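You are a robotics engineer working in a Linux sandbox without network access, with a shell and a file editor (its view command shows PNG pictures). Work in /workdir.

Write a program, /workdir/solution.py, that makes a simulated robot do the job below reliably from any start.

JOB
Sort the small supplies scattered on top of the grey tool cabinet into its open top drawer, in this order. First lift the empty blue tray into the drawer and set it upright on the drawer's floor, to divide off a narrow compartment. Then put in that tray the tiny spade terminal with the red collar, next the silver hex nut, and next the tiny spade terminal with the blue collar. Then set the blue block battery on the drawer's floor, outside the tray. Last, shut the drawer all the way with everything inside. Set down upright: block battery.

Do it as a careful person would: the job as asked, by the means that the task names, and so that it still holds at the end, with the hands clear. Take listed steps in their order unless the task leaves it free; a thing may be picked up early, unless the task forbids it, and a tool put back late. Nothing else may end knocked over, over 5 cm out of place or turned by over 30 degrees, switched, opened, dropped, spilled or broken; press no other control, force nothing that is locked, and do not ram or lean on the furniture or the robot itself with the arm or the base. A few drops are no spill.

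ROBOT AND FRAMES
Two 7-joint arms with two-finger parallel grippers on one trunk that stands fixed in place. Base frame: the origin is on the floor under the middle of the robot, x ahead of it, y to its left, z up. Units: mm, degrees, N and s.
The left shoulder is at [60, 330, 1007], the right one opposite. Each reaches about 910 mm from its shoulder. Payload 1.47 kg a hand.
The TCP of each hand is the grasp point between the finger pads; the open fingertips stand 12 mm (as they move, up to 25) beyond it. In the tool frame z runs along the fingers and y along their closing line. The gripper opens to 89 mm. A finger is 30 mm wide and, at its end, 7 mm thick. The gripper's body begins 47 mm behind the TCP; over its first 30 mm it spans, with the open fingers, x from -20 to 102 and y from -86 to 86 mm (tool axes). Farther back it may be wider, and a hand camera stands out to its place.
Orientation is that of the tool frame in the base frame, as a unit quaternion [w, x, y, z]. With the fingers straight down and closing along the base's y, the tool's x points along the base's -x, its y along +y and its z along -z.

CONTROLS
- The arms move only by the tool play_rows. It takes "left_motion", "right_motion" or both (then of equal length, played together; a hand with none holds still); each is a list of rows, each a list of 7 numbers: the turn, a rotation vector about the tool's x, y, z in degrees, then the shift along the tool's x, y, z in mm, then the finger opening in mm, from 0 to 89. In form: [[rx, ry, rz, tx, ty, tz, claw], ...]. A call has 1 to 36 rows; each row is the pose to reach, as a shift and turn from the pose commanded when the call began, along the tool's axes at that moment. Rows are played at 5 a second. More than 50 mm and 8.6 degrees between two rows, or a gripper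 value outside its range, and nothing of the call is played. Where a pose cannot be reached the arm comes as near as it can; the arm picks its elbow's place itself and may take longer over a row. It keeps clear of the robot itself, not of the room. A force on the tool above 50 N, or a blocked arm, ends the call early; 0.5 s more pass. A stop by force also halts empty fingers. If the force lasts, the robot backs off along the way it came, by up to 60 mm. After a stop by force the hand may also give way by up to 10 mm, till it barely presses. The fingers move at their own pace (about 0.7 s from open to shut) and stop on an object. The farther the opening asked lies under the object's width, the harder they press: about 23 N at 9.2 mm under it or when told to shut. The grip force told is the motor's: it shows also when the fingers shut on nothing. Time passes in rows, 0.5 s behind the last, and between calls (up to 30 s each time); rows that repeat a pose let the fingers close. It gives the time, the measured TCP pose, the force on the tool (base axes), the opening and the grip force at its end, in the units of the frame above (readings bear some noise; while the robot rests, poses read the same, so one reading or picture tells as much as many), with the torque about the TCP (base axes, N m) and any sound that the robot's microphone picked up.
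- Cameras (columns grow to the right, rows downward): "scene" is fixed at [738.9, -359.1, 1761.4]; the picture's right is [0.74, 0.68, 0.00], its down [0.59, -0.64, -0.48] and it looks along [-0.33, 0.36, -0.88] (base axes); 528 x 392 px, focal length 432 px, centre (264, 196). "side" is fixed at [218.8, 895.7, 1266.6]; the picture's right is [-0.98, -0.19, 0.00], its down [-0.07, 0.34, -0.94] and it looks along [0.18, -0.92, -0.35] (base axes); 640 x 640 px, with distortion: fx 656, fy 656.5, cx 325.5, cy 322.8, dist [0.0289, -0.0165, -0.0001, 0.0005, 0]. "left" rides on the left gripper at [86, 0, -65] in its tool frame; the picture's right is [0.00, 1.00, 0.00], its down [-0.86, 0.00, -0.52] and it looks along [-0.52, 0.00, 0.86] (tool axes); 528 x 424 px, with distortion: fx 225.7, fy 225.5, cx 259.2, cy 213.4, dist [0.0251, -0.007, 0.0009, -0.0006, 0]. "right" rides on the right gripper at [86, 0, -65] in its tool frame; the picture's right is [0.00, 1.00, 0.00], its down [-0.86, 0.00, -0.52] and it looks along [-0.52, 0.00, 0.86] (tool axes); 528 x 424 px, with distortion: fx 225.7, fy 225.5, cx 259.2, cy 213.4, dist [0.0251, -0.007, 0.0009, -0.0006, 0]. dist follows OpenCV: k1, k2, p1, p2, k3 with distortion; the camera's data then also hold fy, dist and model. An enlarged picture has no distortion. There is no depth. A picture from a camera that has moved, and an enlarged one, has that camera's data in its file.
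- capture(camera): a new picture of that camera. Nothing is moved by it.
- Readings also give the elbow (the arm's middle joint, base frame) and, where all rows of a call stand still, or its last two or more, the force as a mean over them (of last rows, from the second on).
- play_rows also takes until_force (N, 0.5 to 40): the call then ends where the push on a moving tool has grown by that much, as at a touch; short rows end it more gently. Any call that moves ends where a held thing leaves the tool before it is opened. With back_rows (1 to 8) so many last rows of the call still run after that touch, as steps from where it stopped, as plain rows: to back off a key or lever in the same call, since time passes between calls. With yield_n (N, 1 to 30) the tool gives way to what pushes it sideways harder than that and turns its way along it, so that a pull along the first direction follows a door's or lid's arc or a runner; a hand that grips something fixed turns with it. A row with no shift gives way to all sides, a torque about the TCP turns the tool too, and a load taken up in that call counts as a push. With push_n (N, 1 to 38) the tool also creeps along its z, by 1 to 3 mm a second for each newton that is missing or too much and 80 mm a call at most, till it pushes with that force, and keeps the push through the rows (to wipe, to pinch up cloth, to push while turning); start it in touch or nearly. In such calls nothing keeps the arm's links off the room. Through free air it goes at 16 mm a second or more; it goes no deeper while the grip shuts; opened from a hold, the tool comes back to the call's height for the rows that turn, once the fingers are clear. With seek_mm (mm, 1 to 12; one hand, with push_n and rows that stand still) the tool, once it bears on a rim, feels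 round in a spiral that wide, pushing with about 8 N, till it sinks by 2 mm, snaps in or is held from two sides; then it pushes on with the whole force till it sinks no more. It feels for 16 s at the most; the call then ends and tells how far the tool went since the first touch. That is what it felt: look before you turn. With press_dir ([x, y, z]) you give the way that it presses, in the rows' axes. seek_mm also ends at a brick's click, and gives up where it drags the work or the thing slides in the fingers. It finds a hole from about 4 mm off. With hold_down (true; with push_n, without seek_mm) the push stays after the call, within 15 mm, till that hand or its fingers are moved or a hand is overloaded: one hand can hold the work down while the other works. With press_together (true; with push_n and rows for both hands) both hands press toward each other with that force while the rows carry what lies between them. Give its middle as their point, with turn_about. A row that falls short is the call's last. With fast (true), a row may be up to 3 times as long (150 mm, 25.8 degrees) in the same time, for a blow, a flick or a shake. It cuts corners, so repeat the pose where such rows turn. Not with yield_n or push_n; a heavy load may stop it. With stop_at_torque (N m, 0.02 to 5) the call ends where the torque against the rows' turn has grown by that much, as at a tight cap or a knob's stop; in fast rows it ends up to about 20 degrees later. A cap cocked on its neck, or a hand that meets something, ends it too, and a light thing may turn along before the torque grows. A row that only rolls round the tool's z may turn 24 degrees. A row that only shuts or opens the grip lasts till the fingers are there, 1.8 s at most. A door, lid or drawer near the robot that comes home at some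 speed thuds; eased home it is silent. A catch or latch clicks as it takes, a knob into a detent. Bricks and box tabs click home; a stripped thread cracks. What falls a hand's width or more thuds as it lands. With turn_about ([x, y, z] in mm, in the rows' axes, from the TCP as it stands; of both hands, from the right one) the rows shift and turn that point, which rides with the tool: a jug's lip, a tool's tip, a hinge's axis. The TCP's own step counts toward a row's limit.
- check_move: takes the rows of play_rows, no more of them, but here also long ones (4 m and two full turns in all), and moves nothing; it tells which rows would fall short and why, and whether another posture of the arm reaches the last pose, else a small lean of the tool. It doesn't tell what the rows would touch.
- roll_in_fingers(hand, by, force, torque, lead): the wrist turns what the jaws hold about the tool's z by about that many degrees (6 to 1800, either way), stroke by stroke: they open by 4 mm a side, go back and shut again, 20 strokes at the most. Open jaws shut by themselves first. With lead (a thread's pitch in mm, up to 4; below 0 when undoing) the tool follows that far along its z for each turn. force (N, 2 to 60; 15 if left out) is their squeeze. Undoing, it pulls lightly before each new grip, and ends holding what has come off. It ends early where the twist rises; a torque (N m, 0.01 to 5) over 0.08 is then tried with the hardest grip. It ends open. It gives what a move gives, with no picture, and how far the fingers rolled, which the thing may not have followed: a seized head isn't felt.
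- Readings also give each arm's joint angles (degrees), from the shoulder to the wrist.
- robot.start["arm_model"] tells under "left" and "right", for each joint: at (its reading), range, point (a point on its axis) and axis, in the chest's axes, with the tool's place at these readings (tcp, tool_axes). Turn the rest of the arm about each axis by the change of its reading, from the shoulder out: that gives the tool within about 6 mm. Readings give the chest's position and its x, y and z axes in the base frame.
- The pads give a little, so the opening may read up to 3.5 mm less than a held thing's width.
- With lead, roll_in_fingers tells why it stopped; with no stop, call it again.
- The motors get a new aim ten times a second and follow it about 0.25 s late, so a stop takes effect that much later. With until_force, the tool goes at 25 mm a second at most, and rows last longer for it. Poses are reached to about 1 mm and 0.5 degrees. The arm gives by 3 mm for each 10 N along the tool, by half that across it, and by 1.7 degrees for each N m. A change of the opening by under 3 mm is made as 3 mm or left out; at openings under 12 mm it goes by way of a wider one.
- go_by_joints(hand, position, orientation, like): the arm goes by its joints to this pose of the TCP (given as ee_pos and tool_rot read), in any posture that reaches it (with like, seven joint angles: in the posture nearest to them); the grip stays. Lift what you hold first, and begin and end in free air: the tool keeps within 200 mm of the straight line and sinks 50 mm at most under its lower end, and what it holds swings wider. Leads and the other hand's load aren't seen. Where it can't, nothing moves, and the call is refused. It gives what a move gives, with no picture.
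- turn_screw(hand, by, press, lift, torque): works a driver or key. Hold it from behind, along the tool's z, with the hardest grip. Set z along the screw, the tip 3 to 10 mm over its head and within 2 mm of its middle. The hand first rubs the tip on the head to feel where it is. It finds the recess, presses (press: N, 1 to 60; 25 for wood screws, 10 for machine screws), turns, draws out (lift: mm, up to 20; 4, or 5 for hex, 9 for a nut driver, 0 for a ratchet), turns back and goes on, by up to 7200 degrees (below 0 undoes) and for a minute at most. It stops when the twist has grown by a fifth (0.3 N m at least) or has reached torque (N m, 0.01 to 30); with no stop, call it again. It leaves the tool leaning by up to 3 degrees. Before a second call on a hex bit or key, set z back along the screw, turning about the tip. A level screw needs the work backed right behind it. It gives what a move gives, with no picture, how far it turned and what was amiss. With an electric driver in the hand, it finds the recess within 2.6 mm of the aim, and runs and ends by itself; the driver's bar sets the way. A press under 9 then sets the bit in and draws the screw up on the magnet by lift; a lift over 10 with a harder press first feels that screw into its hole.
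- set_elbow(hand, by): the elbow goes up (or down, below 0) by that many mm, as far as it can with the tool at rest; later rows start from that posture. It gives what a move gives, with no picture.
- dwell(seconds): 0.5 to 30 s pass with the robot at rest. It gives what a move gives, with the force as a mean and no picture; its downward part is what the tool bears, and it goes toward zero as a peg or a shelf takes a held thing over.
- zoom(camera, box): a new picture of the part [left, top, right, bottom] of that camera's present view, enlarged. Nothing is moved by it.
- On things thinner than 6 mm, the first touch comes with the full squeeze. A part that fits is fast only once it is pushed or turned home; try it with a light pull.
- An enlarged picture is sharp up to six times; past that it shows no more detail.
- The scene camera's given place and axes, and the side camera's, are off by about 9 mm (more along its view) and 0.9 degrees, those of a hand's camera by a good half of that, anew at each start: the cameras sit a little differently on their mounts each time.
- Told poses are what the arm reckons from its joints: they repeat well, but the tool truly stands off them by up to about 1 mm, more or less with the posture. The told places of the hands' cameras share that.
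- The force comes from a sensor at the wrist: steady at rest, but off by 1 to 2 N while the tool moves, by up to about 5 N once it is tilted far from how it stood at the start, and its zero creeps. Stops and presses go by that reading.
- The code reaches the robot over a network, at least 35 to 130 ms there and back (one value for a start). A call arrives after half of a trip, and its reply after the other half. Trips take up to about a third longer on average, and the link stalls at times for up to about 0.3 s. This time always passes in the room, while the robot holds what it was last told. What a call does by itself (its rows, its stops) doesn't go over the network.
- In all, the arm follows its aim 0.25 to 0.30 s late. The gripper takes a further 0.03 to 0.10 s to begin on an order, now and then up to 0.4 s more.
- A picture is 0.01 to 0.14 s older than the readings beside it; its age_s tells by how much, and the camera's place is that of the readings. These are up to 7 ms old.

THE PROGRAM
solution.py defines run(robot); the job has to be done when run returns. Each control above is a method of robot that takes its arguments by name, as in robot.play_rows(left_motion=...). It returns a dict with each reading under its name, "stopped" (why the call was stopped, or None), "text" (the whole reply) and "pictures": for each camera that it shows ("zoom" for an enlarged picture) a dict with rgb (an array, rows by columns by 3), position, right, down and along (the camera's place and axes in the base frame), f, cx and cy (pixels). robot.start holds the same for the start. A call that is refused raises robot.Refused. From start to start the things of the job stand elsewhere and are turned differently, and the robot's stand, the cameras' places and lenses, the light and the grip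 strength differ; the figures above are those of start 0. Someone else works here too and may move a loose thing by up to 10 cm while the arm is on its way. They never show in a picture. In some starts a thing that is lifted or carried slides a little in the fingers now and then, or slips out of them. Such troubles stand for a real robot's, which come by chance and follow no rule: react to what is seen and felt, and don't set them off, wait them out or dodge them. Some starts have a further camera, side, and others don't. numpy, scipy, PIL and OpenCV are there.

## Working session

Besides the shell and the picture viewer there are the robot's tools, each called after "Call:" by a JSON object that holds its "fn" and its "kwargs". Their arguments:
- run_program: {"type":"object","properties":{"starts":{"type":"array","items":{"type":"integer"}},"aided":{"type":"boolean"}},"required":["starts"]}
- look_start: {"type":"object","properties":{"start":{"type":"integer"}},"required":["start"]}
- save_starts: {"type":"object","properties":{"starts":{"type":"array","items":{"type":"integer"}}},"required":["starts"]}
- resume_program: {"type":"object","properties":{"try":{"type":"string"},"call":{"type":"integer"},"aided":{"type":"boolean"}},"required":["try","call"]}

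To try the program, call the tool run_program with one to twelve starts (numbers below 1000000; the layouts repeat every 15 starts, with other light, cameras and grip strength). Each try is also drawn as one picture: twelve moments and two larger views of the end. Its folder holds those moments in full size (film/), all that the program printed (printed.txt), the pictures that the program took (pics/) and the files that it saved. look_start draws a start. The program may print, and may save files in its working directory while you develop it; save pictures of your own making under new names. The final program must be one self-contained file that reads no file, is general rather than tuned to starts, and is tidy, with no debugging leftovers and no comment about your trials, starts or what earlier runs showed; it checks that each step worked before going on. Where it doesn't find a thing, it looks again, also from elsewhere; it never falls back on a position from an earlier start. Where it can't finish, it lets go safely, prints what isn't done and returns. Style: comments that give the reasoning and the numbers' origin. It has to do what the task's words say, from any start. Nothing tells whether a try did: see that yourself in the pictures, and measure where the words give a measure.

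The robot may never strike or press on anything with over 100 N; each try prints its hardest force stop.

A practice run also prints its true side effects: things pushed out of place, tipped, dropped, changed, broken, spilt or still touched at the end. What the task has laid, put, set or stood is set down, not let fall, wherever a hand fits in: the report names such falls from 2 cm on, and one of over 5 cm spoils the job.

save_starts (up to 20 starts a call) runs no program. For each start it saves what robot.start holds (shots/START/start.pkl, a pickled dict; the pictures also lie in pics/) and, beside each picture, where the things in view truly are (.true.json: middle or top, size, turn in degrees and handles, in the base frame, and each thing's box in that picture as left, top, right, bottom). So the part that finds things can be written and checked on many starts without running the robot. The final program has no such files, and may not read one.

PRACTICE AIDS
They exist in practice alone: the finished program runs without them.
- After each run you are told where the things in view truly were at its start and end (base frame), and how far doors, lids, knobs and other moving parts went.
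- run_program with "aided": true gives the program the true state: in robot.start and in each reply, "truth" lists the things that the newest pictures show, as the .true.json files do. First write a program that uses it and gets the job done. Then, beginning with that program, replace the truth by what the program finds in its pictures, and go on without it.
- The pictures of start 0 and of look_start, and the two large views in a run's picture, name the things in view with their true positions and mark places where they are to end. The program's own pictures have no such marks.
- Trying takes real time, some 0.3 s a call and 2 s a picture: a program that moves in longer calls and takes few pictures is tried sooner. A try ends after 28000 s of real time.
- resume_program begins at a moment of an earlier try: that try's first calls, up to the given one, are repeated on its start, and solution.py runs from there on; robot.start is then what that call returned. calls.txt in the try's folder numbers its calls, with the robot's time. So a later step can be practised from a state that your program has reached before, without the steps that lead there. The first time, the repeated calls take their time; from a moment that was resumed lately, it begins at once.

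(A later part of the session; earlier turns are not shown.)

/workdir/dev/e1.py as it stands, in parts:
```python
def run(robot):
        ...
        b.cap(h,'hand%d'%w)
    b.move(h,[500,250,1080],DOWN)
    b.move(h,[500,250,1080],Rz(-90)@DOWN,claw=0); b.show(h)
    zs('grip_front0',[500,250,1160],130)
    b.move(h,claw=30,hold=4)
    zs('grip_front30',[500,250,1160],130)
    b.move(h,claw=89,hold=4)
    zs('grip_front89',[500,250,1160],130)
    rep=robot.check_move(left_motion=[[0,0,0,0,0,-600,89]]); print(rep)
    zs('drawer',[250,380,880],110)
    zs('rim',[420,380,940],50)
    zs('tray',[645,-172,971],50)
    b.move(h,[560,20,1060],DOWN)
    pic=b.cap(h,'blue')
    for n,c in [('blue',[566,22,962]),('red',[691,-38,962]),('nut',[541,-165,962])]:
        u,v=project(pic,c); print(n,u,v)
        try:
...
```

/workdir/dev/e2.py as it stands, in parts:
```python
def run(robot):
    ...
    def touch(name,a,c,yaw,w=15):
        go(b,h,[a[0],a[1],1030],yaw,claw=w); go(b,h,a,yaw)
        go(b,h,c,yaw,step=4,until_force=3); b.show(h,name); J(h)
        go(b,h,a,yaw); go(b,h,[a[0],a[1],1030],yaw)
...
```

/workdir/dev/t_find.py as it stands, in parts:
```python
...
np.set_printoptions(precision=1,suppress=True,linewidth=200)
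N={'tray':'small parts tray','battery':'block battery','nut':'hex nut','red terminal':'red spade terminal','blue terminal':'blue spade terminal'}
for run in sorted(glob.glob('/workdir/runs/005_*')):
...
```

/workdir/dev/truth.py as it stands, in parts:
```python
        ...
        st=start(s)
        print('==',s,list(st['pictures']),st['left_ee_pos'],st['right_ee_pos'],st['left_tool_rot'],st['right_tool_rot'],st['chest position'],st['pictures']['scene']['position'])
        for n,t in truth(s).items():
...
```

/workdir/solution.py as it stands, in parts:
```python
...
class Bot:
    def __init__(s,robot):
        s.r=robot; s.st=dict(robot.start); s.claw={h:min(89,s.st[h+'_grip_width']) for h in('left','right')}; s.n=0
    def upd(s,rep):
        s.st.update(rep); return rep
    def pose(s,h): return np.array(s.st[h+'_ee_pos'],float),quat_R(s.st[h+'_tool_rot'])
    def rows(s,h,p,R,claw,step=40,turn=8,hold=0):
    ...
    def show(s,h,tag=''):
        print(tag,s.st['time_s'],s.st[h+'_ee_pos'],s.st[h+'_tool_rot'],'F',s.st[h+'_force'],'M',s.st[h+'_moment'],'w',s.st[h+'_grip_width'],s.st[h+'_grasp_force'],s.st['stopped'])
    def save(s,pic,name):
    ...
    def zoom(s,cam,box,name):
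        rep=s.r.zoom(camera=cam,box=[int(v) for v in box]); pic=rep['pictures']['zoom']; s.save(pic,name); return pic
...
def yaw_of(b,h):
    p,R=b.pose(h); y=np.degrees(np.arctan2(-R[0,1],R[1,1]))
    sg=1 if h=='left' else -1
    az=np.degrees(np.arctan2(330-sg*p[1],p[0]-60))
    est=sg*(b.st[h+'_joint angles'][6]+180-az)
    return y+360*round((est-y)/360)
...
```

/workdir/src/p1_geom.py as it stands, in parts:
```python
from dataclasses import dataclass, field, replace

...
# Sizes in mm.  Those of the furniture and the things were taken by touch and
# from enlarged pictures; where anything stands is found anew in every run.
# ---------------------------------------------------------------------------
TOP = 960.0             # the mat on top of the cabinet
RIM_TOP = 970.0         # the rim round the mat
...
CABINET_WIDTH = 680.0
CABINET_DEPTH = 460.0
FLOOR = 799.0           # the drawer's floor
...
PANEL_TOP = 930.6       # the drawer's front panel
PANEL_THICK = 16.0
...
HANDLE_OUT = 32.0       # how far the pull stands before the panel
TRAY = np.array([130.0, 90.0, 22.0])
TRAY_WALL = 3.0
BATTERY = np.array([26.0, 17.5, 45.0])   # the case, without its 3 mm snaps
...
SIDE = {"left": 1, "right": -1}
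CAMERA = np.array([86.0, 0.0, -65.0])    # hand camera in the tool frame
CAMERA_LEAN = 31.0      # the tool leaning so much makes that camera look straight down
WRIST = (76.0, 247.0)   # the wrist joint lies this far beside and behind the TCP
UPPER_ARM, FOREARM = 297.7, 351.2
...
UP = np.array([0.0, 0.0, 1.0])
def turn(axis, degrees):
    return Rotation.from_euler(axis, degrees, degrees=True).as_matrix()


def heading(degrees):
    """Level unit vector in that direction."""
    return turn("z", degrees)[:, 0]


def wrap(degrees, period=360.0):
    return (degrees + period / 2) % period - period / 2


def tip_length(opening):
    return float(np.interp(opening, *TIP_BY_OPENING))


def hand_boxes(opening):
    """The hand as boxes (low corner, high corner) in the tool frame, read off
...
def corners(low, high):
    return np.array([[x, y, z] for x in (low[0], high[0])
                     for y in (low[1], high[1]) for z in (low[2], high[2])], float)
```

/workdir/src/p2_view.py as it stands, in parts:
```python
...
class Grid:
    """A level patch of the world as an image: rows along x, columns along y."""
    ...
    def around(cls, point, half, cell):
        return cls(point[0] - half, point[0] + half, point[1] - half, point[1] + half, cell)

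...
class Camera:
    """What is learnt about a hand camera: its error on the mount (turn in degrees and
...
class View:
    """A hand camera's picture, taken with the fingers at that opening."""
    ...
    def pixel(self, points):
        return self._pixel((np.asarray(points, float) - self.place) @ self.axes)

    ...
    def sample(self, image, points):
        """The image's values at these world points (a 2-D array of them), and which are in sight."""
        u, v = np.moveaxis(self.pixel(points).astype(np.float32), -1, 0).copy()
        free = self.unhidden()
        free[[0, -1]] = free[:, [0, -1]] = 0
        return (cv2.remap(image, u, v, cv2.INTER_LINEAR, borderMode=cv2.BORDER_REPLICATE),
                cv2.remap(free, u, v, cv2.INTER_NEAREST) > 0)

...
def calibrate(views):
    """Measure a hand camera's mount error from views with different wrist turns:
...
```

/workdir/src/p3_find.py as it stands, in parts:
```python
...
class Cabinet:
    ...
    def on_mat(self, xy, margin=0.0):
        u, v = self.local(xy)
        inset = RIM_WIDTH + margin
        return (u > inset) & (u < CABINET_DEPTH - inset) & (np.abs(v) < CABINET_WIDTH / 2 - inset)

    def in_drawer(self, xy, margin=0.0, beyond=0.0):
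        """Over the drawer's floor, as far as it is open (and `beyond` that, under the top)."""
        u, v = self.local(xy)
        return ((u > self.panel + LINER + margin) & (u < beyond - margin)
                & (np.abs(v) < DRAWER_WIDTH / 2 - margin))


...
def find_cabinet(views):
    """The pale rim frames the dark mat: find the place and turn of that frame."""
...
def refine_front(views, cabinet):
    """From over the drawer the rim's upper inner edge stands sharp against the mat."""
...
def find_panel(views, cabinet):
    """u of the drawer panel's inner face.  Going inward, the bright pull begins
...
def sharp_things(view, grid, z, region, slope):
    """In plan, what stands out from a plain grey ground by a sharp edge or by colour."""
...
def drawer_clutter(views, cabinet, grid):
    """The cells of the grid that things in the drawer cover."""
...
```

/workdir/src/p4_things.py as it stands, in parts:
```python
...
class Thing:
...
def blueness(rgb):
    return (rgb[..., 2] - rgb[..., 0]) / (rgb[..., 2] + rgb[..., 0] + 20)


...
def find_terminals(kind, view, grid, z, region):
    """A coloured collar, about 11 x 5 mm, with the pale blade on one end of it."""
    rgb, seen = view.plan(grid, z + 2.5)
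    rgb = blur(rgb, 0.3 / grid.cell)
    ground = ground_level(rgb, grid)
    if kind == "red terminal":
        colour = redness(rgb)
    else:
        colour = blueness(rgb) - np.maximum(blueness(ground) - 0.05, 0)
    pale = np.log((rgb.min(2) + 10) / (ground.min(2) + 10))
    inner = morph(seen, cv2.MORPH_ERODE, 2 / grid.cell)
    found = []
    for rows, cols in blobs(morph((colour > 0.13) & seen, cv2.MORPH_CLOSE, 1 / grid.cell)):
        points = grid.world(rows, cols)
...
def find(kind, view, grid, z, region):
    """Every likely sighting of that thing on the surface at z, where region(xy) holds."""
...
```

```bash
cd /workdir; cat > src/p5_arm.py <<'E'


# ---------------------------------------------------------------------------
# Arms
# ---------------------------------------------------------------------------
class Mishap(Exception):
    """A step didn't go as planned; it can be tried again."""


class GiveUp(Exception):
    """The job can't be finished."""


FINGERS_DOWN = np.diag([1.0, -1.0, -1.0])


@dataclass
class Pose:
    """The TCP with the fingers down and the camera's side (tool x) toward `yaw`, then
    tilted about the tool's x (roll) and y (pitch; above 0 the camera's side rises).
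    yaw is not wrapped: it tells which way round the wrist has to turn."""
    position: np.ndarray
    yaw: float
    pitch: float = 0.0
    roll: float = 0.0

    @classmethod
    def of(cls, position, axes):
        """From a rotation matrix; yaw comes out within 180 degrees of 0."""
        normal = np.cross(-UP, axes[:, 2])
        sine = np.linalg.norm(normal)
        lean = Rotation.from_rotvec(normal * np.arctan2(sine, -axes[2, 2]) / max(sine, 1e-9))
        plumb = lean.as_matrix().T @ axes
        roll, pitch, _ = Rotation.from_matrix(plumb.T @ axes).as_rotvec(degrees=True)
        return cls(np.array(position, float), np.degrees(np.arctan2(plumb[1, 0], plumb[0, 0])), pitch, roll)

    @classmethod
    def putting(cls, tool_point, world_point, yaw, pitch=0.0, roll=0.0):
        """The pose that brings a point of the tool frame to a point of the world."""
        pose = cls(np.zeros(3), yaw, pitch, roll)
        return pose.moved(world_point - pose.axes @ tool_point)

    @property
    def axes(self):
        tilt = Rotation.from_rotvec([self.roll, self.pitch, 0], degrees=True).as_matrix()
        return turn("z", self.yaw) @ FINGERS_DOWN @ tilt

    def moved(self, shift):
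        return replace(self, position=self.position + shift)

    def at_height(self, z):
        return self.moved((z - self.position[2]) * UP)

    def world(self, tool_points):
        return self.position + tool_points @ self.axes.T

    def toward(self, other, share):
        return Pose(*(a + share * (b - a) for a, b in zip(vars(self).values(), vars(other).values())))


class Arm:
    def __init__(self, robot, name):
        self.robot, self.name, self.camera = robot, name, Camera()
        self.readings = robot.start
        self.opening = min(89.0, self.width)    # as commanded
        self.shoulder = np.add(robot.start["chest position"], robot.start["arm_model"][name]["point"][0])

    @property
    def width(self):
        return self.readings[self.name + "_grip_width"]

    @property
    def pose(self):
        w, *xyz = self.readings[self.name + "_tool_rot"]
        pose = Pose.of(self.readings[self.name + "_ee_pos"], Rotation.from_quat([*xyz, w]).as_matrix())
        # Joint 7 reads about 0 when the camera's side points away from the shoulder.
        by_joint = self.azimuth(pose.position) + SIDE[self.name] * self.readings[self.name + "_joint angles"][6]
        return replace(pose, yaw=by_joint + wrap(pose.yaw - by_joint))

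    def azimuth(self, point):
        return np.degrees(np.arctan2(point[1] - self.shoulder[1], point[0] - self.shoulder[0]))

    def unwound(self, pose):
        outward = self.azimuth(pose.position)
        return replace(pose, yaw=outward + wrap(pose.yaw - outward))

    def wrist(self, pose):
        """The wrist joint from the shoulder, and how far joint 7 stands from its middle."""
        x, y, z = pose.axes.T
        span = pose.position - WRIST[1] * z - self.shoulder
        outward = heading(self.azimuth(self.shoulder + span))
        ahead = np.array([outward @ x, outward @ y])
        ahead /= np.linalg.norm(ahead)
        return span - WRIST[0] * (ahead[0] * x + ahead[1] * y), abs(np.degrees(np.arctan2(ahead[1], ahead[0])))

    def overreach(self, pose):
        """By how much the wrist is too far off: 14 mm short of a straight arm is the limit."""
        return np.linalg.norm(self.wrist(pose)[0]) - (UPPER_ARM + FOREARM - 14)

    def can_take(self, pose):
        wrist, twist = self.wrist(pose)
        # At joint 7's end (175 degrees) the arm would swing its elbow down onto the furniture.
        if self.overreach(pose) > 0 or twist > 145:
            return False
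        span = np.linalg.norm(wrist)
        spread = np.arccos(min((UPPER_ARM ** 2 + span ** 2 - FOREARM ** 2) / (2 * UPPER_ARM * span), 1))
        elbow_ahead = UPPER_ARM * np.cos(np.arcsin(wrist[2] / span) + spread)
        if self.name == "right":
            # A wall stands close on the right: a folded arm's elbow, or a wrist held outward, meets it.
            return elbow_ahead > -55 and wrist[1] > -25
        return elbow_ahead > -190

    def drawn_in(self, pose):
        """The pose, moved toward the shoulder as far as is needed to reach it."""
        inward = -heading(self.azimuth(pose.position))
        for _ in range(40):
            if self.overreach(pose) <= 0:
                break
            pose = pose.moved(4 * inward)
        return pose

    def _play(self, poses, **options):
        """Play poses as rows, in as many calls as they need.  Returns why it stopped, or None."""
        while poses:
            start, rows = self.pose, []
            for pose in poses[:36]:
                if rows and abs(pose.yaw - start.yaw) > 150:    # a row's turn has to stay under 180
                    break
                rows.append([*Rotation.from_matrix(start.axes.T @ pose.axes).as_rotvec(degrees=True),
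                             *((pose.position - start.position) @ start.axes), self.opening])
            self.readings = self.robot.play_rows(**{self.name + "_motion": np.array(rows).tolist()}, **options)
            if self.readings["stopped"]:
                return self.readings["stopped"]
            poses = poses[len(rows):]
        return None

    def _path(self, goals, speed):
        """Straight legs that each start and end slowly, so no corner is cut."""
        poses, start = [], self.pose
        for goal in goals:
            swing = abs(goal.yaw - start.yaw) + np.hypot(goal.pitch - start.pitch, goal.roll - start.roll)
            # Five rows a second, each of 8.6 degrees at most.
            rows = max(np.linalg.norm(goal.position - start.position) / (speed / 5), swing / 7.8)
            count = int(np.ceil(rows)) + 2
            paces = np.minimum(np.minimum(np.arange(1, count + 1), np.arange(count, 0, -1)), 3)
            poses += [start.toward(goal, share) for share in np.cumsum(paces) / paces.sum()]
            start = goal
        return poses

    def move(self, *goals, speed=220.0, opening=None):
        """Go through free air."""
        if opening is not None:
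            self.opening = float(opening)
        stopped = self._play(self._path(goals, speed))
        miss = np.linalg.norm(self.pose.position - goals[-1].position)
        if stopped or miss > 12:
            raise Mishap(stopped or f"the {self.name} hand fell short by {miss:.0f} mm")

    def feel(self, goal, force, speed=25.0):
        """Go toward the goal till something pushes back that hard.  True if it did."""
        start = self.pose
        count = max(1, int(np.ceil(np.linalg.norm(goal.position - start.position) / (speed / 5))))
        stopped = self._play([start.toward(goal, (k + 1) / count) for k in range(count)], until_force=force)
        if stopped and "as much as was asked" not in stopped:
            raise Mishap(stopped)
        return bool(stopped)

    def grip(self, opening):
        self.opening = float(opening)
        stopped = self._play([self.pose] * 3)
        if stopped:
            raise Mishap(stopped)

    def look(self):
        reply = self.robot.capture(camera=self.name)
        return View(reply["pictures"][self.name], self.camera, self.width)

    def look_closely(self, view, point, radius):
        """An enlarged picture of that much round a point of the present view."""
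        height, width = view.rgb.shape[:2]
        spots = view.pixel(point + corners([-radius, -radius, 0], [radius, radius, 0]))
        # Past six times, enlarging shows no more.
        half = np.minimum(max(np.ptp(spots, axis=0).max() / 2, width / 12), [width / 2, height / 2])
        middle = np.clip((spots.min(0) + spots.max(0)) / 2, half, [width, height] - half)
        box = np.round([*(middle - half), *(middle + half)]).astype(int).tolist()
        reply = self.robot.zoom(camera=self.name, box=box)
        return View(reply["pictures"]["zoom"], self.camera, self.width)


# ---------------------------------------------------------------------------
# Room to move
# ---------------------------------------------------------------------------
def edge_points(low, high, spacing):
    ends = corners(low, high)
    return np.vstack([np.linspace(a, b, 2 + int(np.abs(b - a).sum() / spacing))
                      for k, a in enumerate(ends) for b in ends[:k] if np.count_nonzero(a - b) == 1])


@lru_cache(maxsize=None)
def hand_points(opening):
    """Points on the hand's edges, and how much air each should have under it."""
    parts = [edge_points(low, high, 3 if k < 4 else 6) for k, (low, high) in enumerate(hand_boxes(opening))]
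    air = np.concatenate([np.full(len(part), 0.0 if k < 2 else 4.0) for k, part in enumerate(parts)])
    return np.vstack(parts), air


class Relief:
    """Heights over a grid.  The hand comes from above, so all below a height counts as solid."""

    def __init__(self, grid, heights):
        self.grid, self.levels = grid, np.unique(heights)
        maps = []
        for level in self.levels:
            solid = (heights >= level).astype(np.uint8)
            outside, inside = (np.minimum(cv2.distanceTransform(mask, cv2.DIST_L2, 5), 99)
                               for mask in (1 - solid, solid))
            maps.append((outside - inside + solid - 0.5) * grid.cell)
        self.maps = np.array(maps + [np.full(grid.shape, 99.0)])

    def room(self, points, air=0.0):
        """The least level distance from these points to anything that reaches higher than they do."""
        cells = np.round((points[:, :2] - self.grid.origin) / self.grid.cell).astype(int)
        rows, cols = np.clip(cells, 0, np.array(self.grid.shape) - 1).T
        return float(self.maps[np.searchsorted(self.levels, points[:, 2] - air, "right"), rows, cols].min())

    def hand_room(self, pose, opening):
        points, air = hand_points(round(opening))
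        return self.room(pose.world(points), air)


def footprint(thing, xy, margin=0.0):
    """Which of these points lie under the thing, grown by the margin."""
    size = thing.size if thing.size is not None else (22.0, 12.0)
    local = (xy - thing.xy) @ turn("z", thing.yaw)[:2, :2]
    return (np.abs(local) < np.array(size[:2]) / 2 + margin).all(-1)
E
sed -i 's/^from dataclasses import dataclass, field, replace/from dataclasses import dataclass, field, replace\nfrom functools import lru_cache\nfrom itertools import product/' src/p1_geom.py
cat > src/p6_job.py <<'E'


# ---------------------------------------------------------------------------
# Ways to take hold
# ---------------------------------------------------------------------------
@dataclass
class Grasp:
    pose: Pose
    opening: float      # on the way down
    cost: float
    hover: float        # how far back along the fingers the approach begins


def small_grasps(kind, thing):
    """The fingertips go right down to the ground.  A tilt (to reach far) is only about the
    closing line, so both tips stay down; the part is then taken near their low corner."""
    if kind == "nut":
        yaws = [(thing.yaw + side + skew, skew) for side in range(0, 360, 60) for skew in (0, -15, 15)]
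    else:
        yaws = [(thing.yaw + side + skew, skew) for side in (0, 180)
                for skew in (0, -10, 10, -20, 20, -32, 32, -45, 45, -60, 60)]
    for (yaw, skew), pitch, slide in product(yaws, (0, 4, -4, 8, -8, 12, -12, 18, -18, 25), (0, -4, 4, -8, 8)):
        # The part's width as the fingers meet it, and 7 mm of play on each side.
        opening = round(25 if kind == "nut" else 21 + 22 * abs(np.sin(np.radians(skew))))
        middle = thing.xy
        if pitch and kind != "nut":
            middle = middle - 4 * heading(thing.yaw)[:2]    # the collar is the taller end
        best_slide = -np.sign(pitch) * min(abs(pitch), 8)
        rise = (15 + np.sign(pitch) * slide) * abs(np.sin(np.radians(pitch)))   # of the tips at the part
        if rise < 3.0:
            pose = Pose.putting([slide, 0, tip_length(opening)], [*middle, thing.z + rise + 0.3], yaw, pitch)
            yield Grasp(pose, opening, 0.15 * abs(skew) + 0.4 * abs(pitch) + 0.4 * abs(slide - best_slide), 40)


def tray_grasps(thing):
    """The tray is wider than the hand opens, so a long wall is pinched, near its middle."""
    along, across = heading(thing.yaw), heading(thing.yaw + 90)
    for side, slide, flip, pitch, roll in product((-1, 1), (0, -12, 12, -25, 25), (0, 180),
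                                                  (0, 6, -6, 12, -12, 20, -20), (0, 8, -8, 16, -16)):
        wall = np.array([*thing.xy, thing.z]) + side * across * (TRAY[1] - TRAY_WALL) / 2 + slide * along
        # The tips stay 3 mm over the tray's floor.
        rise = TRAY_FLOOR + 3 + 15 * abs(np.sin(np.radians(pitch))) + 18 * abs(np.sin(np.radians(roll)))
        pose = Pose.putting([0, 0, tip_length(22)], wall + rise * UP, thing.yaw + flip, pitch, roll)
        # Pinching rolls the tray with the hand: that may lift its far side, but not press it down.
        if roll == 0 or pose.axes[:, 2] @ across * side < 0:
            yield Grasp(pose, 22, 0.15 * abs(slide) + 0.5 * abs(pitch) + 0.6 * abs(roll), 45)


def battery_grasps(thing):
    """By its upper half, best across the thin way: a slide then tips it the way it is steadiest."""
    for side, pitch in product((0, 90, 180, 270), (0, 6, -6, 12, -12, 18, -18, 24, 30, 36)):
        opening = round(thing.size[0 if side % 180 else 1] + 24)
        pose = Pose.putting([0, 0, tip_length(opening) - 10], [*thing.xy, thing.z + 29], thing.yaw + side, pitch)
        yield Grasp(pose, opening, (5 if side % 180 else 0) + 0.3 * abs(pitch), 50)


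@dataclass
class Hold:
    """How a thing sits in the hand: the middle of its underside, and its axes, in the tool frame."""
    foot: np.ndarray
    axes: np.ndarray

    def setting(self, point, yaw):
        """The hand's pose that stands the thing at that point, turned to yaw."""
        axes = turn("z", yaw) @ self.axes.T
        return Pose.of(point - axes @ self.foot, axes)


# ---------------------------------------------------------------------------
# The job
# ---------------------------------------------------------------------------
SMALL_PARTS = ("red terminal", "nut", "blue terminal")
CARRY_HEIGHT = TOP + 48 + 22 + 25   # of the TCP: the battery's height, air, and the fingers
RELEASE_OPENING = {"tray": 14, "red terminal": 17, "nut": 19, "blue terminal": 17}
# A sighting from close by has to score this much.
SURE = {"tray": -0.8, "battery": -0.6, "red terminal": 0.4, "blue terminal": 0.5, "nut": 0.25}


class Job:
    def __init__(self, robot):
        self.robot = robot
        self.arms = {name: Arm(robot, name) for name in SIDE}
        self.busy = None        # the arm that is out of its parking place
        self.cabinet = self.grid = self.clutter = None
        self.top_views = []
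        self.placed = {}        # kind -> Thing, as it lies in the drawer
        self.felt = []          # points where a finger met something that wasn't expected

    # -- getting about -------------------------------------------------------
    def park(self, arm):
        """High up before its own shoulder, out of the other arm's way."""
        self.rise(arm)
        outward = 6.0 if arm.name == "right" else 10.0
        arm.move(Pose(arm.shoulder + 370 * heading(outward) + 290 * UP, outward), opening=89)

    def use(self, name):
        arm = self.arms[name]
        if self.busy not in (None, arm):
            self.park(self.busy)
        self.busy = arm
        return arm

    def rise(self, arm, speed=120.0):
        """Straight up till the hand is over everything."""
        pose = arm.pose
        if pose.position[2] < CARRY_HEIGHT - 2:
            arm.move(arm.drawn_in(pose.at_height(CARRY_HEIGHT)), speed=speed)

    def view_from(self, arm, eye, yaw, pitch=CAMERA_LEAN):
        arm.move(Pose.putting(CAMERA, np.array(eye, float), yaw, pitch), opening=89)
        return arm.look()

    def view_over(self, arm, xy, height, turned=0):
        """Look down on a point from that height, turning the hand no more than needed."""
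        self.rise(arm)
        eye, now = np.array([*xy, height]), arm.pose
        poses = [arm.unwound(Pose.putting(CAMERA, eye, arm.azimuth(eye) + twist, pitch))
                 for twist in range(-120, 121, 30) for pitch in (CAMERA_LEAN, 22, 14)]
        poses = [pose for pose in poses if arm.can_take(pose)]
        if not poses:
            pose = arm.drawn_in(Pose.putting(CAMERA, eye, arm.azimuth(eye), CAMERA_LEAN + 10))
        else:
            pose = min(poses, key=lambda pose: abs(abs(pose.yaw - now.yaw) - turned) - 4 * pose.pitch)
        arm.move(pose, opening=89)
        return arm.look()

    # -- the lie of the land ---------------------------------------------------
    def survey_top(self, shift=0.0):
        """Three overlapping views by each hand of the space before it, with the wrist turned
        differently for each.  From 280 mm up a view spans 650 x 400 mm."""
        views = {}
        for name in sorted(SIDE, key=lambda name: self.arms[name] is not self.busy):
            arm, side = self.use(name), SIDE[name]
            self.rise(arm)
            y = 50 + side * (190 - abs(shift))
            views[name] = [self.view_from(arm, (540 + shift, y, TOP + 280), -90 * side),
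                           self.view_from(arm, (700 + shift, y - 20 * side, TOP + 280), 0),
                           self.view_from(arm, (600 + shift, y, TOP + 230), 55 * side, 12)]
        self.top_views = views["left"] + views["right"]
        return views

    def survey_drawer(self):
        """Three views along the drawer's open part.  The left arm has room to fold for them."""
        arm, cabinet = self.use("left"), self.cabinet
        self.rise(arm)
        places = sorted((-165.0, 0.0, 165.0), key=lambda v: abs(cabinet.world(0.0, v)[1] - arm.pose.position[1]))
        return [self.view_from(arm, cabinet.world(-85.0, v, TOP + 200), cabinet.yaw - 90) for v in places]

    def get_bearings(self):
        self.park(self.arms["left"])
        self.busy = self.arms["right"]
        for shift in (0.0, -30.0, 25.0):
            agreeing = [calibrate(views) for views in self.survey_top(shift).values()]
            self.cabinet = find_cabinet(self.top_views)
            if min(agreeing) < 40 or self.cabinet is None:
                continue
            views = self.survey_drawer()
            refine_front(views, self.cabinet)
            self.cabinet.panel = find_panel(views, self.cabinet)
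            if self.cabinet.panel is not None:
                break
        else:
            raise GiveUp("the cabinet and its open drawer weren't found")
        x, y = self.cabinet.origin
        self.grid = Grid(x - 340, x + 540, y - 440, y + 440, 2.0)
        self.clutter = drawer_clutter(views, self.cabinet, self.grid)

    def relief(self, without=None):
        """The furniture, the tools in the drawer, and what has been put there."""
        cabinet, xy = self.cabinet, self.grid.xy
        u, v = cabinet.local(xy)
        heights = np.zeros(self.grid.shape)
        wide = np.abs(v) < CABINET_WIDTH / 2
        heights[wide & (u > cabinet.panel - PANEL_THICK - HANDLE_OUT) & (u <= 0)] = PANEL_TOP
        heights[wide & (u > 0) & (u < CABINET_DEPTH)] = RIM_TOP
        heights[cabinet.on_mat(xy)] = TOP
        inside = cabinet.in_drawer(xy)
        # Tools count as tall as the fingers are slim; the rest of the hand passes over them.
        heights[inside] = np.where(self.clutter[inside], FLOOR + 46, FLOOR)
        for kind, thing in self.placed.items():
            if kind == "tray" and without != kind:
                heights[footprint(thing, xy, 0.5)] = FLOOR + TRAY[2]
                heights[footprint(thing, xy, -TRAY_WALL - 0.5)] = FLOOR + TRAY_FLOOR
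            elif without != kind:
                heights[footprint(thing, xy)] = thing.z + (5 if thing.size is None else thing.size[2])
        for point in self.felt:
            spot = np.linalg.norm(xy - point[:2], axis=2) < 6
            heights[spot] = np.maximum(heights[spot], point[2])
        return Relief(self.grid, heights)

    # -- finding ---------------------------------------------------------------
    def sightings(self, kind, views, z, region):
        """Places where the views show that thing, the best agreed first."""
        x, y = self.cabinet.origin
        grid = Grid(x - 30, x + 490, y - 370, y + 370, 1.0) if z == TOP else Grid(x - 300, x + 60, y - 330, y + 330, 1.0)
        seen = [thing for view in views for thing in find(kind, view, grid, z, region)]
        near = 15.0 if kind in ("tray", "battery") else 5.0
        weights = [np.exp(3 * thing.score) for thing in seen]
        ranked = sorted(zip(seen, weights), key=lambda pair: -pair[1] - sum(
            weight for other, weight in zip(seen, weights) if np.linalg.norm(other.xy - pair[0].xy) < near))
        places = []
        for thing, _ in ranked:
            if all(np.linalg.norm(thing.xy - other.xy) > 20 for other in places):
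                places.append(thing)
        return places

    def sight(self, kind, arm, view, guess, within):
        """The thing as the present view, enlarged, shows it near the guess; or None."""
        radius = within + {"tray": 90, "battery": 45}.get(kind, 18)
        close = arm.look_closely(view, np.array([*guess.xy, guess.z]), radius)
        grid = Grid.around(guess.xy, radius + 10, 0.5 if kind in ("tray", "battery") else 0.25)
        found = find(kind, close, grid, guess.z, lambda xy: np.linalg.norm(xy - guess.xy) < within)
        return found[0] if found and found[0].score > SURE[kind] else None

    def inspect(self, kind, guess):
        """Look at a likely place from straight above.  Returns the arm, the thing and the view."""
        nearer = min(SIDE, key=lambda name: np.linalg.norm(self.arms[name].shoulder[:2] - guess.xy))
        arm = self.use(nearer if guess.z == TOP else "left")
        view = self.view_over(arm, guess.xy, TOP + 215)
        thing = self.sight(kind, arm, view, guess, 15)
        if thing is None:
            # Someone may have moved it a little way; then this very view shows it.
            others = [other for other in self.sightings(kind, [view], guess.z, self.search_area(guess.z))
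                      if np.linalg.norm(other.xy - guess.xy) > 10 and other.score > SURE[kind]]
            if others:
                view = self.view_over(arm, others[0].xy, TOP + 215)
                thing = self.sight(kind, arm, view, others[0], 15)
        return (arm, thing, view) if thing else None

    def search_area(self, z):
        if z == TOP:
            return self.cabinet.on_mat
        return self.cabinet.in_drawer

    def locate(self, kind):
        for shift in (None, -30.0, 25.0):
            if shift is not None:
                self.survey_top(shift)
            for guess in self.sightings(kind, self.top_views, TOP, self.search_area(TOP))[:2]:
                found = self.inspect(kind, guess)
                if found:
                    return found
        raise GiveUp(f"the {kind} wasn't found")

    # -- picking up --------------------------------------------------------------
    def plan_grasp(self, kind, arm, thing, view):
        grid = Grid.around(thing.xy, 130, 1.0)
        ground = self.search_area(thing.z)(grid.xy, 4.0)
        marks, _ = sharp_things(view, grid, thing.z, ground, 0.07)
        # Seen from above, a thing's top spreads beyond its foot.
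        marks &= ~footprint(thing, grid.xy, {"tray": 12, "battery": 8}.get(kind, 4))
        neighbours, relief = Relief(grid, np.where(marks, thing.z + 45, 0.0)), self.relief(without=kind)
        if kind in SMALL_PARTS:
            grasps = small_grasps(kind, thing)
        else:
            grasps = tray_grasps(thing) if kind == "tray" else battery_grasps(thing)
        best = None
        for grasp in sorted(grasps, key=lambda grasp: grasp.cost):
            if best and grasp.cost > best.cost:
                break
            pose = grasp.pose = arm.unwound(grasp.pose)
            if not (arm.can_take(pose) and arm.can_take(pose.moved(-grasp.hover * pose.axes[:, 2]))):
                continue
            room = relief.hand_room(pose, grasp.opening)
            # The furniture is certain; a mark in the picture may be only a shadow.
            grasp.cost += (2.0 * max(6 - room, 0) + 1.2 * max(7 - neighbours.hand_room(pose, grasp.opening), 0)
                           + 0.01 * abs(pose.yaw - arm.azimuth(pose.position)))
            if room > 0.5 and (best is None or grasp.cost < best.cost):
                best = grasp
        if best is None:
            raise GiveUp(f"the hand can't get at the {kind}")
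        return best

    def pick_up(self, kind, arm, thing, view):
        grasp = self.plan_grasp(kind, arm, thing, view)
        back = -grasp.pose.axes[:, 2]
        hover = grasp.pose.moved(grasp.hover * back)
        arm.move(arm.drawn_in(hover.at_height(max(CARRY_HEIGHT, hover.position[2]))), opening=grasp.opening)
        self.lower(arm, hover)
        # A last look, from the posture of the grasp itself.
        again = self.sight(kind, arm, arm.look(), thing, 8)
        if again is None:
            raise Mishap(f"the {kind} is no longer where it was seen")
        pose = grasp.pose
        if kind in SMALL_PARTS:
            pose = pose.moved([*(again.xy - thing.xy), 0])
            self.lower(arm, pose.moved(4 * back))
            if not arm.feel(pose.moved(-4 * UP), 2.5, speed=8) or arm.pose.position[2] > pose.position[2] + 2.2:
                raise Mishap("the fingertips didn't meet the ground where it should be")
            arm.move(arm.pose.moved(0.4 * UP))
        else:
            self.lower(arm, pose)
        pose = arm.pose
        arm.grip(0)
        hold = Hold((np.array([*thing.xy, thing.z]) - pose.position) @ pose.axes, pose.axes.T @ turn("z", thing.yaw))
        if kind != "tray":
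            hold.foot[1] = 0    # the fingers have centred it
        else:
            # The pinch has laid the wall flat between the fingers.
            hold.axes = Pose(pose.position, grasp.pose.yaw, grasp.pose.pitch).axes.T @ turn("z", thing.yaw)
            hold.foot[1] = np.sign(hold.foot[1]) * (TRAY[1] - TRAY_WALL) / 2
        arm.move(hover, speed=60)
        self.check_hold(kind, arm, hold)
        return hold

    def lower(self, arm, goal):
        """Go where there should be room, ready to stop at a touch."""
        for _ in range(2):      # a moving wrist's force reading is noisy: a stop counts when it repeats
            if not arm.feel(goal, 4.0):
                return
        raise Mishap("the hand met something on its way down")

    def check_hold(self, kind, arm, hold):
        if kind == "tray":
            # The wall is thinner than the pads give, so the camera has to tell.
            view, pose = arm.look(), arm.pose
            spread = Grid(-45, 45, -28, 28, 4.0).points(TRAY_FLOOR)
            rgb, seen = view.sample((view.rgb * arm.camera.gains).astype(np.float32),
                                    pose.world(hold.foot + spread @ hold.axes.T))
            held = np.mean(blueness(rgb[seen]) > 0.15) > 0.7
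        else:
            held = arm.width > (12 if kind == "battery" else 1.0)
        if not held:
            raise Mishap(f"the {kind} isn't in the fingers")

    # -- setting down --------------------------------------------------------------
    def plan_spot(self, kind, arm, hold):
        """The hand's pose for setting the thing down, with the most room round hand and thing."""
        cabinet, relief = self.cabinet, self.relief(without=kind)
        if kind in SMALL_PARTS:
            tray = self.placed["tray"]
            spots = [(tray.xy + a * heading(tray.yaw)[:2] + b * heading(tray.yaw + 90)[:2])
                     for a in np.arange(-42.0, 43, 3) for b in np.arange(-24.0, 25, 2)]
            opening = RELEASE_OPENING[kind]
            choices = [(Pose.putting([0, 0, tip_length(opening)], [*xy, FLOOR + TRAY_FLOOR + 0.5], cabinet.yaw + side), xy, 0.0)
                       for xy in spots for side in (-90, 90)]
            body = edge_points((-12, -6, 1), (12, 6, 1), 3)
        else:
            size = TRAY if kind == "tray" else BATTERY
            opening = RELEASE_OPENING.get(kind, arm.width + 18)
            spots = cabinet.world(*np.meshgrid(np.arange(cabinet.panel + 30, -30, 2.0), np.arange(-260.0, 261, 5))).reshape(-1, 2)
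            body = np.vstack([edge_points([*(-size[:2] / 2 * share), 1], [*(size[:2] / 2 * share), 1], 4)
                              for share in (1.0, 0.75, 0.5, 0.25)])
            if kind == "tray":      # its corners are round
                body = body[np.abs(body[:, :2]).sum(1) < TRAY[:2].sum() / 2 - 6]
            turns = (-90, 90) if kind == "tray" else (0, 90, 180, 270)
            settings = [(hold.setting(np.array([0, 0, FLOOR]), cabinet.yaw + side), cabinet.yaw + side) for side in turns]
            choices = [(pose.moved([*xy, 0]), xy, yaw) for pose, yaw in settings for xy in spots]
        best, best_score = None, 1.0
        for pose, xy, yaw in choices:
            z = FLOOR + TRAY_FLOOR * (kind in SMALL_PARTS)
            shape = body @ turn("z", pose.yaw if kind in SMALL_PARTS else yaw).T
            room = relief.room(shape + [*xy, z])
            if kind == "battery" and footprint(self.placed["tray"], xy, 25):
                continue
            if room > best_score:
                room = min(room, relief.hand_room(pose, opening), 22.0)
            if room > best_score and kind == "tray":
                # Later the hand has to come down inside it: a finger takes 25 mm before the far wall.
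                later = Pose.putting([0, 0, 25], [*(xy + (TRAY[1] / 2 - 25 - room) * heading(cabinet.yaw)[:2]), FLOOR + 50], cabinet.yaw + 90)
                room = min(room, relief.hand_room(later, 19))
            pose = arm.unwound(pose)
            if room > best_score and arm.can_take(pose) and arm.can_take(pose.at_height(CARRY_HEIGHT)):
                best, best_score = (pose, Thing(xy, z, pose.yaw if kind in SMALL_PARTS else yaw, size=None if kind in SMALL_PARTS else size), opening), room
        if best is None:
            raise GiveUp(f"no room was found for the {kind}")
        return best

    def set_down(self, kind, arm, hold):
        pose, thing, opening = self.plan_spot(kind, arm, hold)
        self.rise(arm)
        arm.move(pose.at_height(CARRY_HEIGHT), speed=150)
        self.check_hold(kind, arm, hold)
        self.lower(arm, pose.moved(10 * UP))
        if not arm.feel(pose.moved(-8 * UP), 4.0, speed=10):
            raise Mishap(f"no floor was felt under the {kind}")
        arm.grip(opening)
        arm.move(arm.pose.moved(35 * UP), speed=50)
        self.rise(arm)
        return thing

    def confirm(self, kind, arm, thing):
        """Look whether the thing lies in the drawer as it should."""
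        view = self.view_over(arm, self.cabinet.world(-100.0, self.cabinet.local(thing.xy)[1]), TOP + 200)
        seen = self.sight(kind, arm, view, thing, 15)
        if seen is None:
            raise Mishap(f"the {kind} isn't seen where it was put")
        self.placed[kind] = seen

    def stow(self, kind):
        for _ in range(1):
            try:
                arm, thing, view = self.locate(kind)
                hold = self.pick_up(kind, arm, thing, view)
                self.confirm(kind, arm, self.set_down(kind, arm, hold))
                return
            except Mishap as mishap:
                print(f"{kind}: {mishap}")
        raise GiveUp(f"the {kind} couldn't be put away")

    # -- shutting ------------------------------------------------------------------
    def shut_drawer(self):
        arm, cabinet = self.use("left"), self.cabinet
        self.rise(arm)

        def before_pull(panel, gap):
            # The fingers' edge (15 mm from their middle) bears on the pull's lip.
            point = cabinet.world(panel - PANEL_THICK - HANDLE_OUT - 15 - gap, 0.0, PANEL_TOP - 18)
            return Pose.putting([0, 0, tip_length(0)], point, cabinet.yaw)

        start = before_pull(cabinet.panel, 10)
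        arm.move(start.at_height(CARRY_HEIGHT), opening=6)
        self.lower(arm, start)
        touched = arm.feel(before_pull(PANEL_THICK, 25), 25.0)
        touched = arm.feel(before_pull(PANEL_THICK, -10), 18.0, speed=10)
        arm.move(arm.pose.moved(-15 * heading(cabinet.yaw)), speed=50)
        self.rise(arm)
        self.view_from(arm, cabinet.world(-85.0, 0.0, TOP + 200), cabinet.yaw - 90)
        self.park(arm)


def run(robot):
    job = Job(robot)
    try:
        job.get_bearings()
        for kind in ("tray", *SMALL_PARTS, "battery"):
            job.stow(kind)
        job.shut_drawer()
    except (GiveUp, Mishap) as reason:
        print("Not done:", reason)
E
sed -i 's/^TRAY_WALL = 3.0/TRAY_WALL = 3.0\nTRAY_FLOOR = 3.0/' src/p1_geom.py
cat > dev/hook.py <<'E'


# ---- development logging (not part of the final program) ----
import pickle as _pk, sys as _sys, time as _time, traceback as _tb
_run=run
_LOG=open('log.txt','w'); _N=[0]; _PICS=[]
def _log(*a):
    with np.printoptions(precision=1,suppress=True,linewidth=250): print(*a,file=_LOG,flush=True)
def _short(v):
    if isinstance(v,Thing): return 'Thing(%.1f,%.1f z%.0f yaw%.0f s%.2f%s)'%(*v.xy,v.z,v.yaw,v.score,'' if v.size is None else ' h%.0f'%v.size[2])
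    if isinstance(v,Pose): return 'Pose(%.1f,%.1f,%.1f y%.0f p%.0f r%.0f)'%(*v.position,v.yaw,v.pitch,v.roll)
    if isinstance(v,Grasp): return 'Grasp(%s o%s c%.1f)'%(_short(v.pose),v.opening,v.cost)
    if isinstance(v,Hold): return 'Hold(%s)'%np.round(v.foot,1)
    if isinstance(v,Arm): return v.name
    if isinstance(v,View): return 'view%d'%getattr(v,'n',-1)
    if isinstance(v,(list,tuple)): return '['+' '.join(_short(x) for x in v[:5])+']'
    if isinstance(v,float): return '%.1f'%v
    if isinstance(v,np.ndarray): return str(np.round(v,1)) if v.size<8 else 'arr'
    if callable(v): return 'f'
    return str(v)[:80]
def _trace(cls,name):
    f=getattr(cls,name)
    def g(*a,**k):
        t=_time.process_time()
        try: r=f(*a,**k)
        except Exception as e:
            _log('  !',name,_short(a[1:2]),repr(e)[:200]); raise
        _log('  >',name,_short(a[1:]),'->',_short(r),'%.1fs'%(_time.process_time()-t)); return r
    setattr(cls,name,g)
for _n in ('sightings','sight','plan_grasp','pick_up','plan_spot','set_down','confirm','check_hold','tray_contents','locate'):
    if hasattr(Job,_n): _trace(Job,_n)
_vi=View.__init__
def _vinit(s,picture,camera,opening):
    _vi(s,picture,camera,opening); s.n=len(_PICS)
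    _PICS.append(({k:(cv2.imencode('.png',v)[1] if k=='rgb' else v) for k,v in picture.items()},camera,opening))
    _log('  view',s.n,s.rgb.shape[:2],'f%.0f'%s.focal[0],np.round(s.told_place))
View.__init__=_vinit
class _Robot:
    def __init__(s,r): s._r=r; s.start=r.start; s.Refused=r.Refused; s.min_elbow=0
    def __getattr__(s,name):
        f=getattr(s._r,name)
        def g(**k):
            _N[0]+=1; rep=f(**k)
            if name not in('capture','zoom'):
                h='left' if 'left_motion' in k or k.get('hand')=='left' else 'right'
                s.min_elbow=min(s.min_elbow,rep['right_elbow'][1])
                extra=[l for l in rep['text'].split('\n') if not l.startswith(('time_s','left_','right_','chest','left joints','right joints','truth')) and l!=rep['stopped']]
                _log(_N[0],'t%.1f'%rep['time_s'],h[0],len(k.get(h+'_motion',[])),'uf%s'%k['until_force'] if 'until_force' in k else '',rep[h+'_ee_pos'],'F',rep[h+'_force'],'w',rep[h+'_grip_width'],rep[h+'_grasp_force'],'q4 %.0f q7 %.0f ey %.0f'%(rep[h+'_joint angles'][3],rep[h+'_joint angles'][6],rep[h+'_elbow'][1]),('TOUCH' if 'as was asked' in rep['stopped'] else rep['stopped']) if rep['stopped'] else '',*extra)
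            return rep
        return g
_ji=Job.__init__; _JOB=[]
def _jinit(s,r): _ji(s,r); _JOB.append(s)
Job.__init__=_jinit
def run(robot):
    r=_Robot(robot)
    try: _run(r)
    finally:
        j=_JOB[0]; c=j.cabinet
        _log('END min elbow y',r.min_elbow,'cab',c and (c.origin,c.yaw,c.panel),[a.camera.mount for a in j.arms.values()])
        _pk.dump({'pics':[(p,vars(c),o) for p,c,o in _PICS],'cab':c and vars(c),'clutter':j.clutter},open('pics.pkl','wb'))
E
cat > dev/build.sh <<'E'
#!/bin/bash
cd /workdir; if [ "$1" = final ]; then cat src/p*.py > solution.py; else cat src/p*.py dev/hook.py $1 > solution.py; fi; python3 -c "import ast;ast.parse(open('solution.py').read())"
E
chmod +x dev/build.sh; dev/build.sh
```

```text
(no output)
```

Call:
{"fn": "run_program", "kwargs": {"starts": [0]}}

```text
start 0: the program ran to its end; ended at 284 s after 138 calls; force stops 0; side effects: none; picture: runs/006_start0/film.png
truly, at the start (base frame, mm): small parts tray middle [645.0, -172.0, 971.0], turned -86.0 degrees; top tool cabinet drawer inside top [431.0, 60.0, 799.0], turned -90.0 degrees; red spade terminal middle [691.0, -38.0, 962.0], turned -138.0 degrees; hex nut middle [541.0, -165.0, 962.0], turned -175.0 degrees; blue spade terminal middle [566.0, 22.0, 962.0], turned -131.0 degrees; block battery middle [446.0, -210.0, 984.0], turned 24.0 degrees; top tool cabinet drawer middle [331.0, 60.0, 841.0], slid to 200.0 (shut 0.0, open 375.0); kitchen scale tare button middle [626.0, 75.0, 979.0], slid to -0.0 (shut 0.0, open 2.0); hex key set middle [370.0, 115.0, 813.0], turned -72.0 degrees; tape measure middle [334.0, 273.0, 832.0], turned -105.0 degrees; kitchen scale middle [710.0, 133.0, 969.0], turned -88.0 degrees
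truly, at the end (base frame, mm): small parts tray middle [288.0, 53.0, 810.0], turned 90.0 degrees; top tool cabinet drawer inside top [431.0, 60.0, 799.0], turned -90.0 degrees; red spade terminal middle [300.0, 80.0, 805.0], turned -87.0 degrees; hex nut middle [300.0, 14.0, 805.0], turned -92.0 degrees; blue spade terminal middle [303.0, 44.0, 805.0], turned 89.0 degrees; block battery middle [317.0, 197.0, 823.0], turned 90.0 degrees; top tool cabinet drawer middle [331.0, 60.0, 841.0], slid to 200.0 (shut 0.0, open 375.0); hex key set middle [370.0, 115.0, 813.0], turned -72.0 degrees; tape measure middle [334.0, 273.0, 832.0], turned -105.0 degrees; kitchen scale tare button middle [626.0, 75.0, 979.0], slid to -0.0 (shut 0.0, open 2.0); marker pen middle [321.0, -73.0, 808.0], turned -109.0 degrees; kitchen scale middle [710.0, 133.0, 969.0], turned -88.0 degrees; alcohol bottle cap middle [600.0, 560.0, 968.0], turned -110.0 degrees; second tool cabinet drawer middle [531.0, 60.0, 694.0], slid to 0.0 (shut 0.0, open 375.0)
truly, parts that move: top tool cabinet drawer slides from 0 (shut) to 375 (open) mm: 200 at the start, 200 to 200 on the way, 200 at the end; kitchen scale tare button slides from 0 (shut) to 2 (open) mm: -0 at the start, -0 to -0 on the way, -0 at the end; second tool cabinet drawer slides from 0 (shut) to 375 (open) mm: 0 at the start, 0 to 0 on the way, 0 at the end; third tool cabinet drawer slides from 0 (shut) to 375 (open) mm: 0 at the start, 0 to 0 on the way, 0 at the end
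battery: the battery isn't seen where it was put
Not done: the battery couldn't be put away
```

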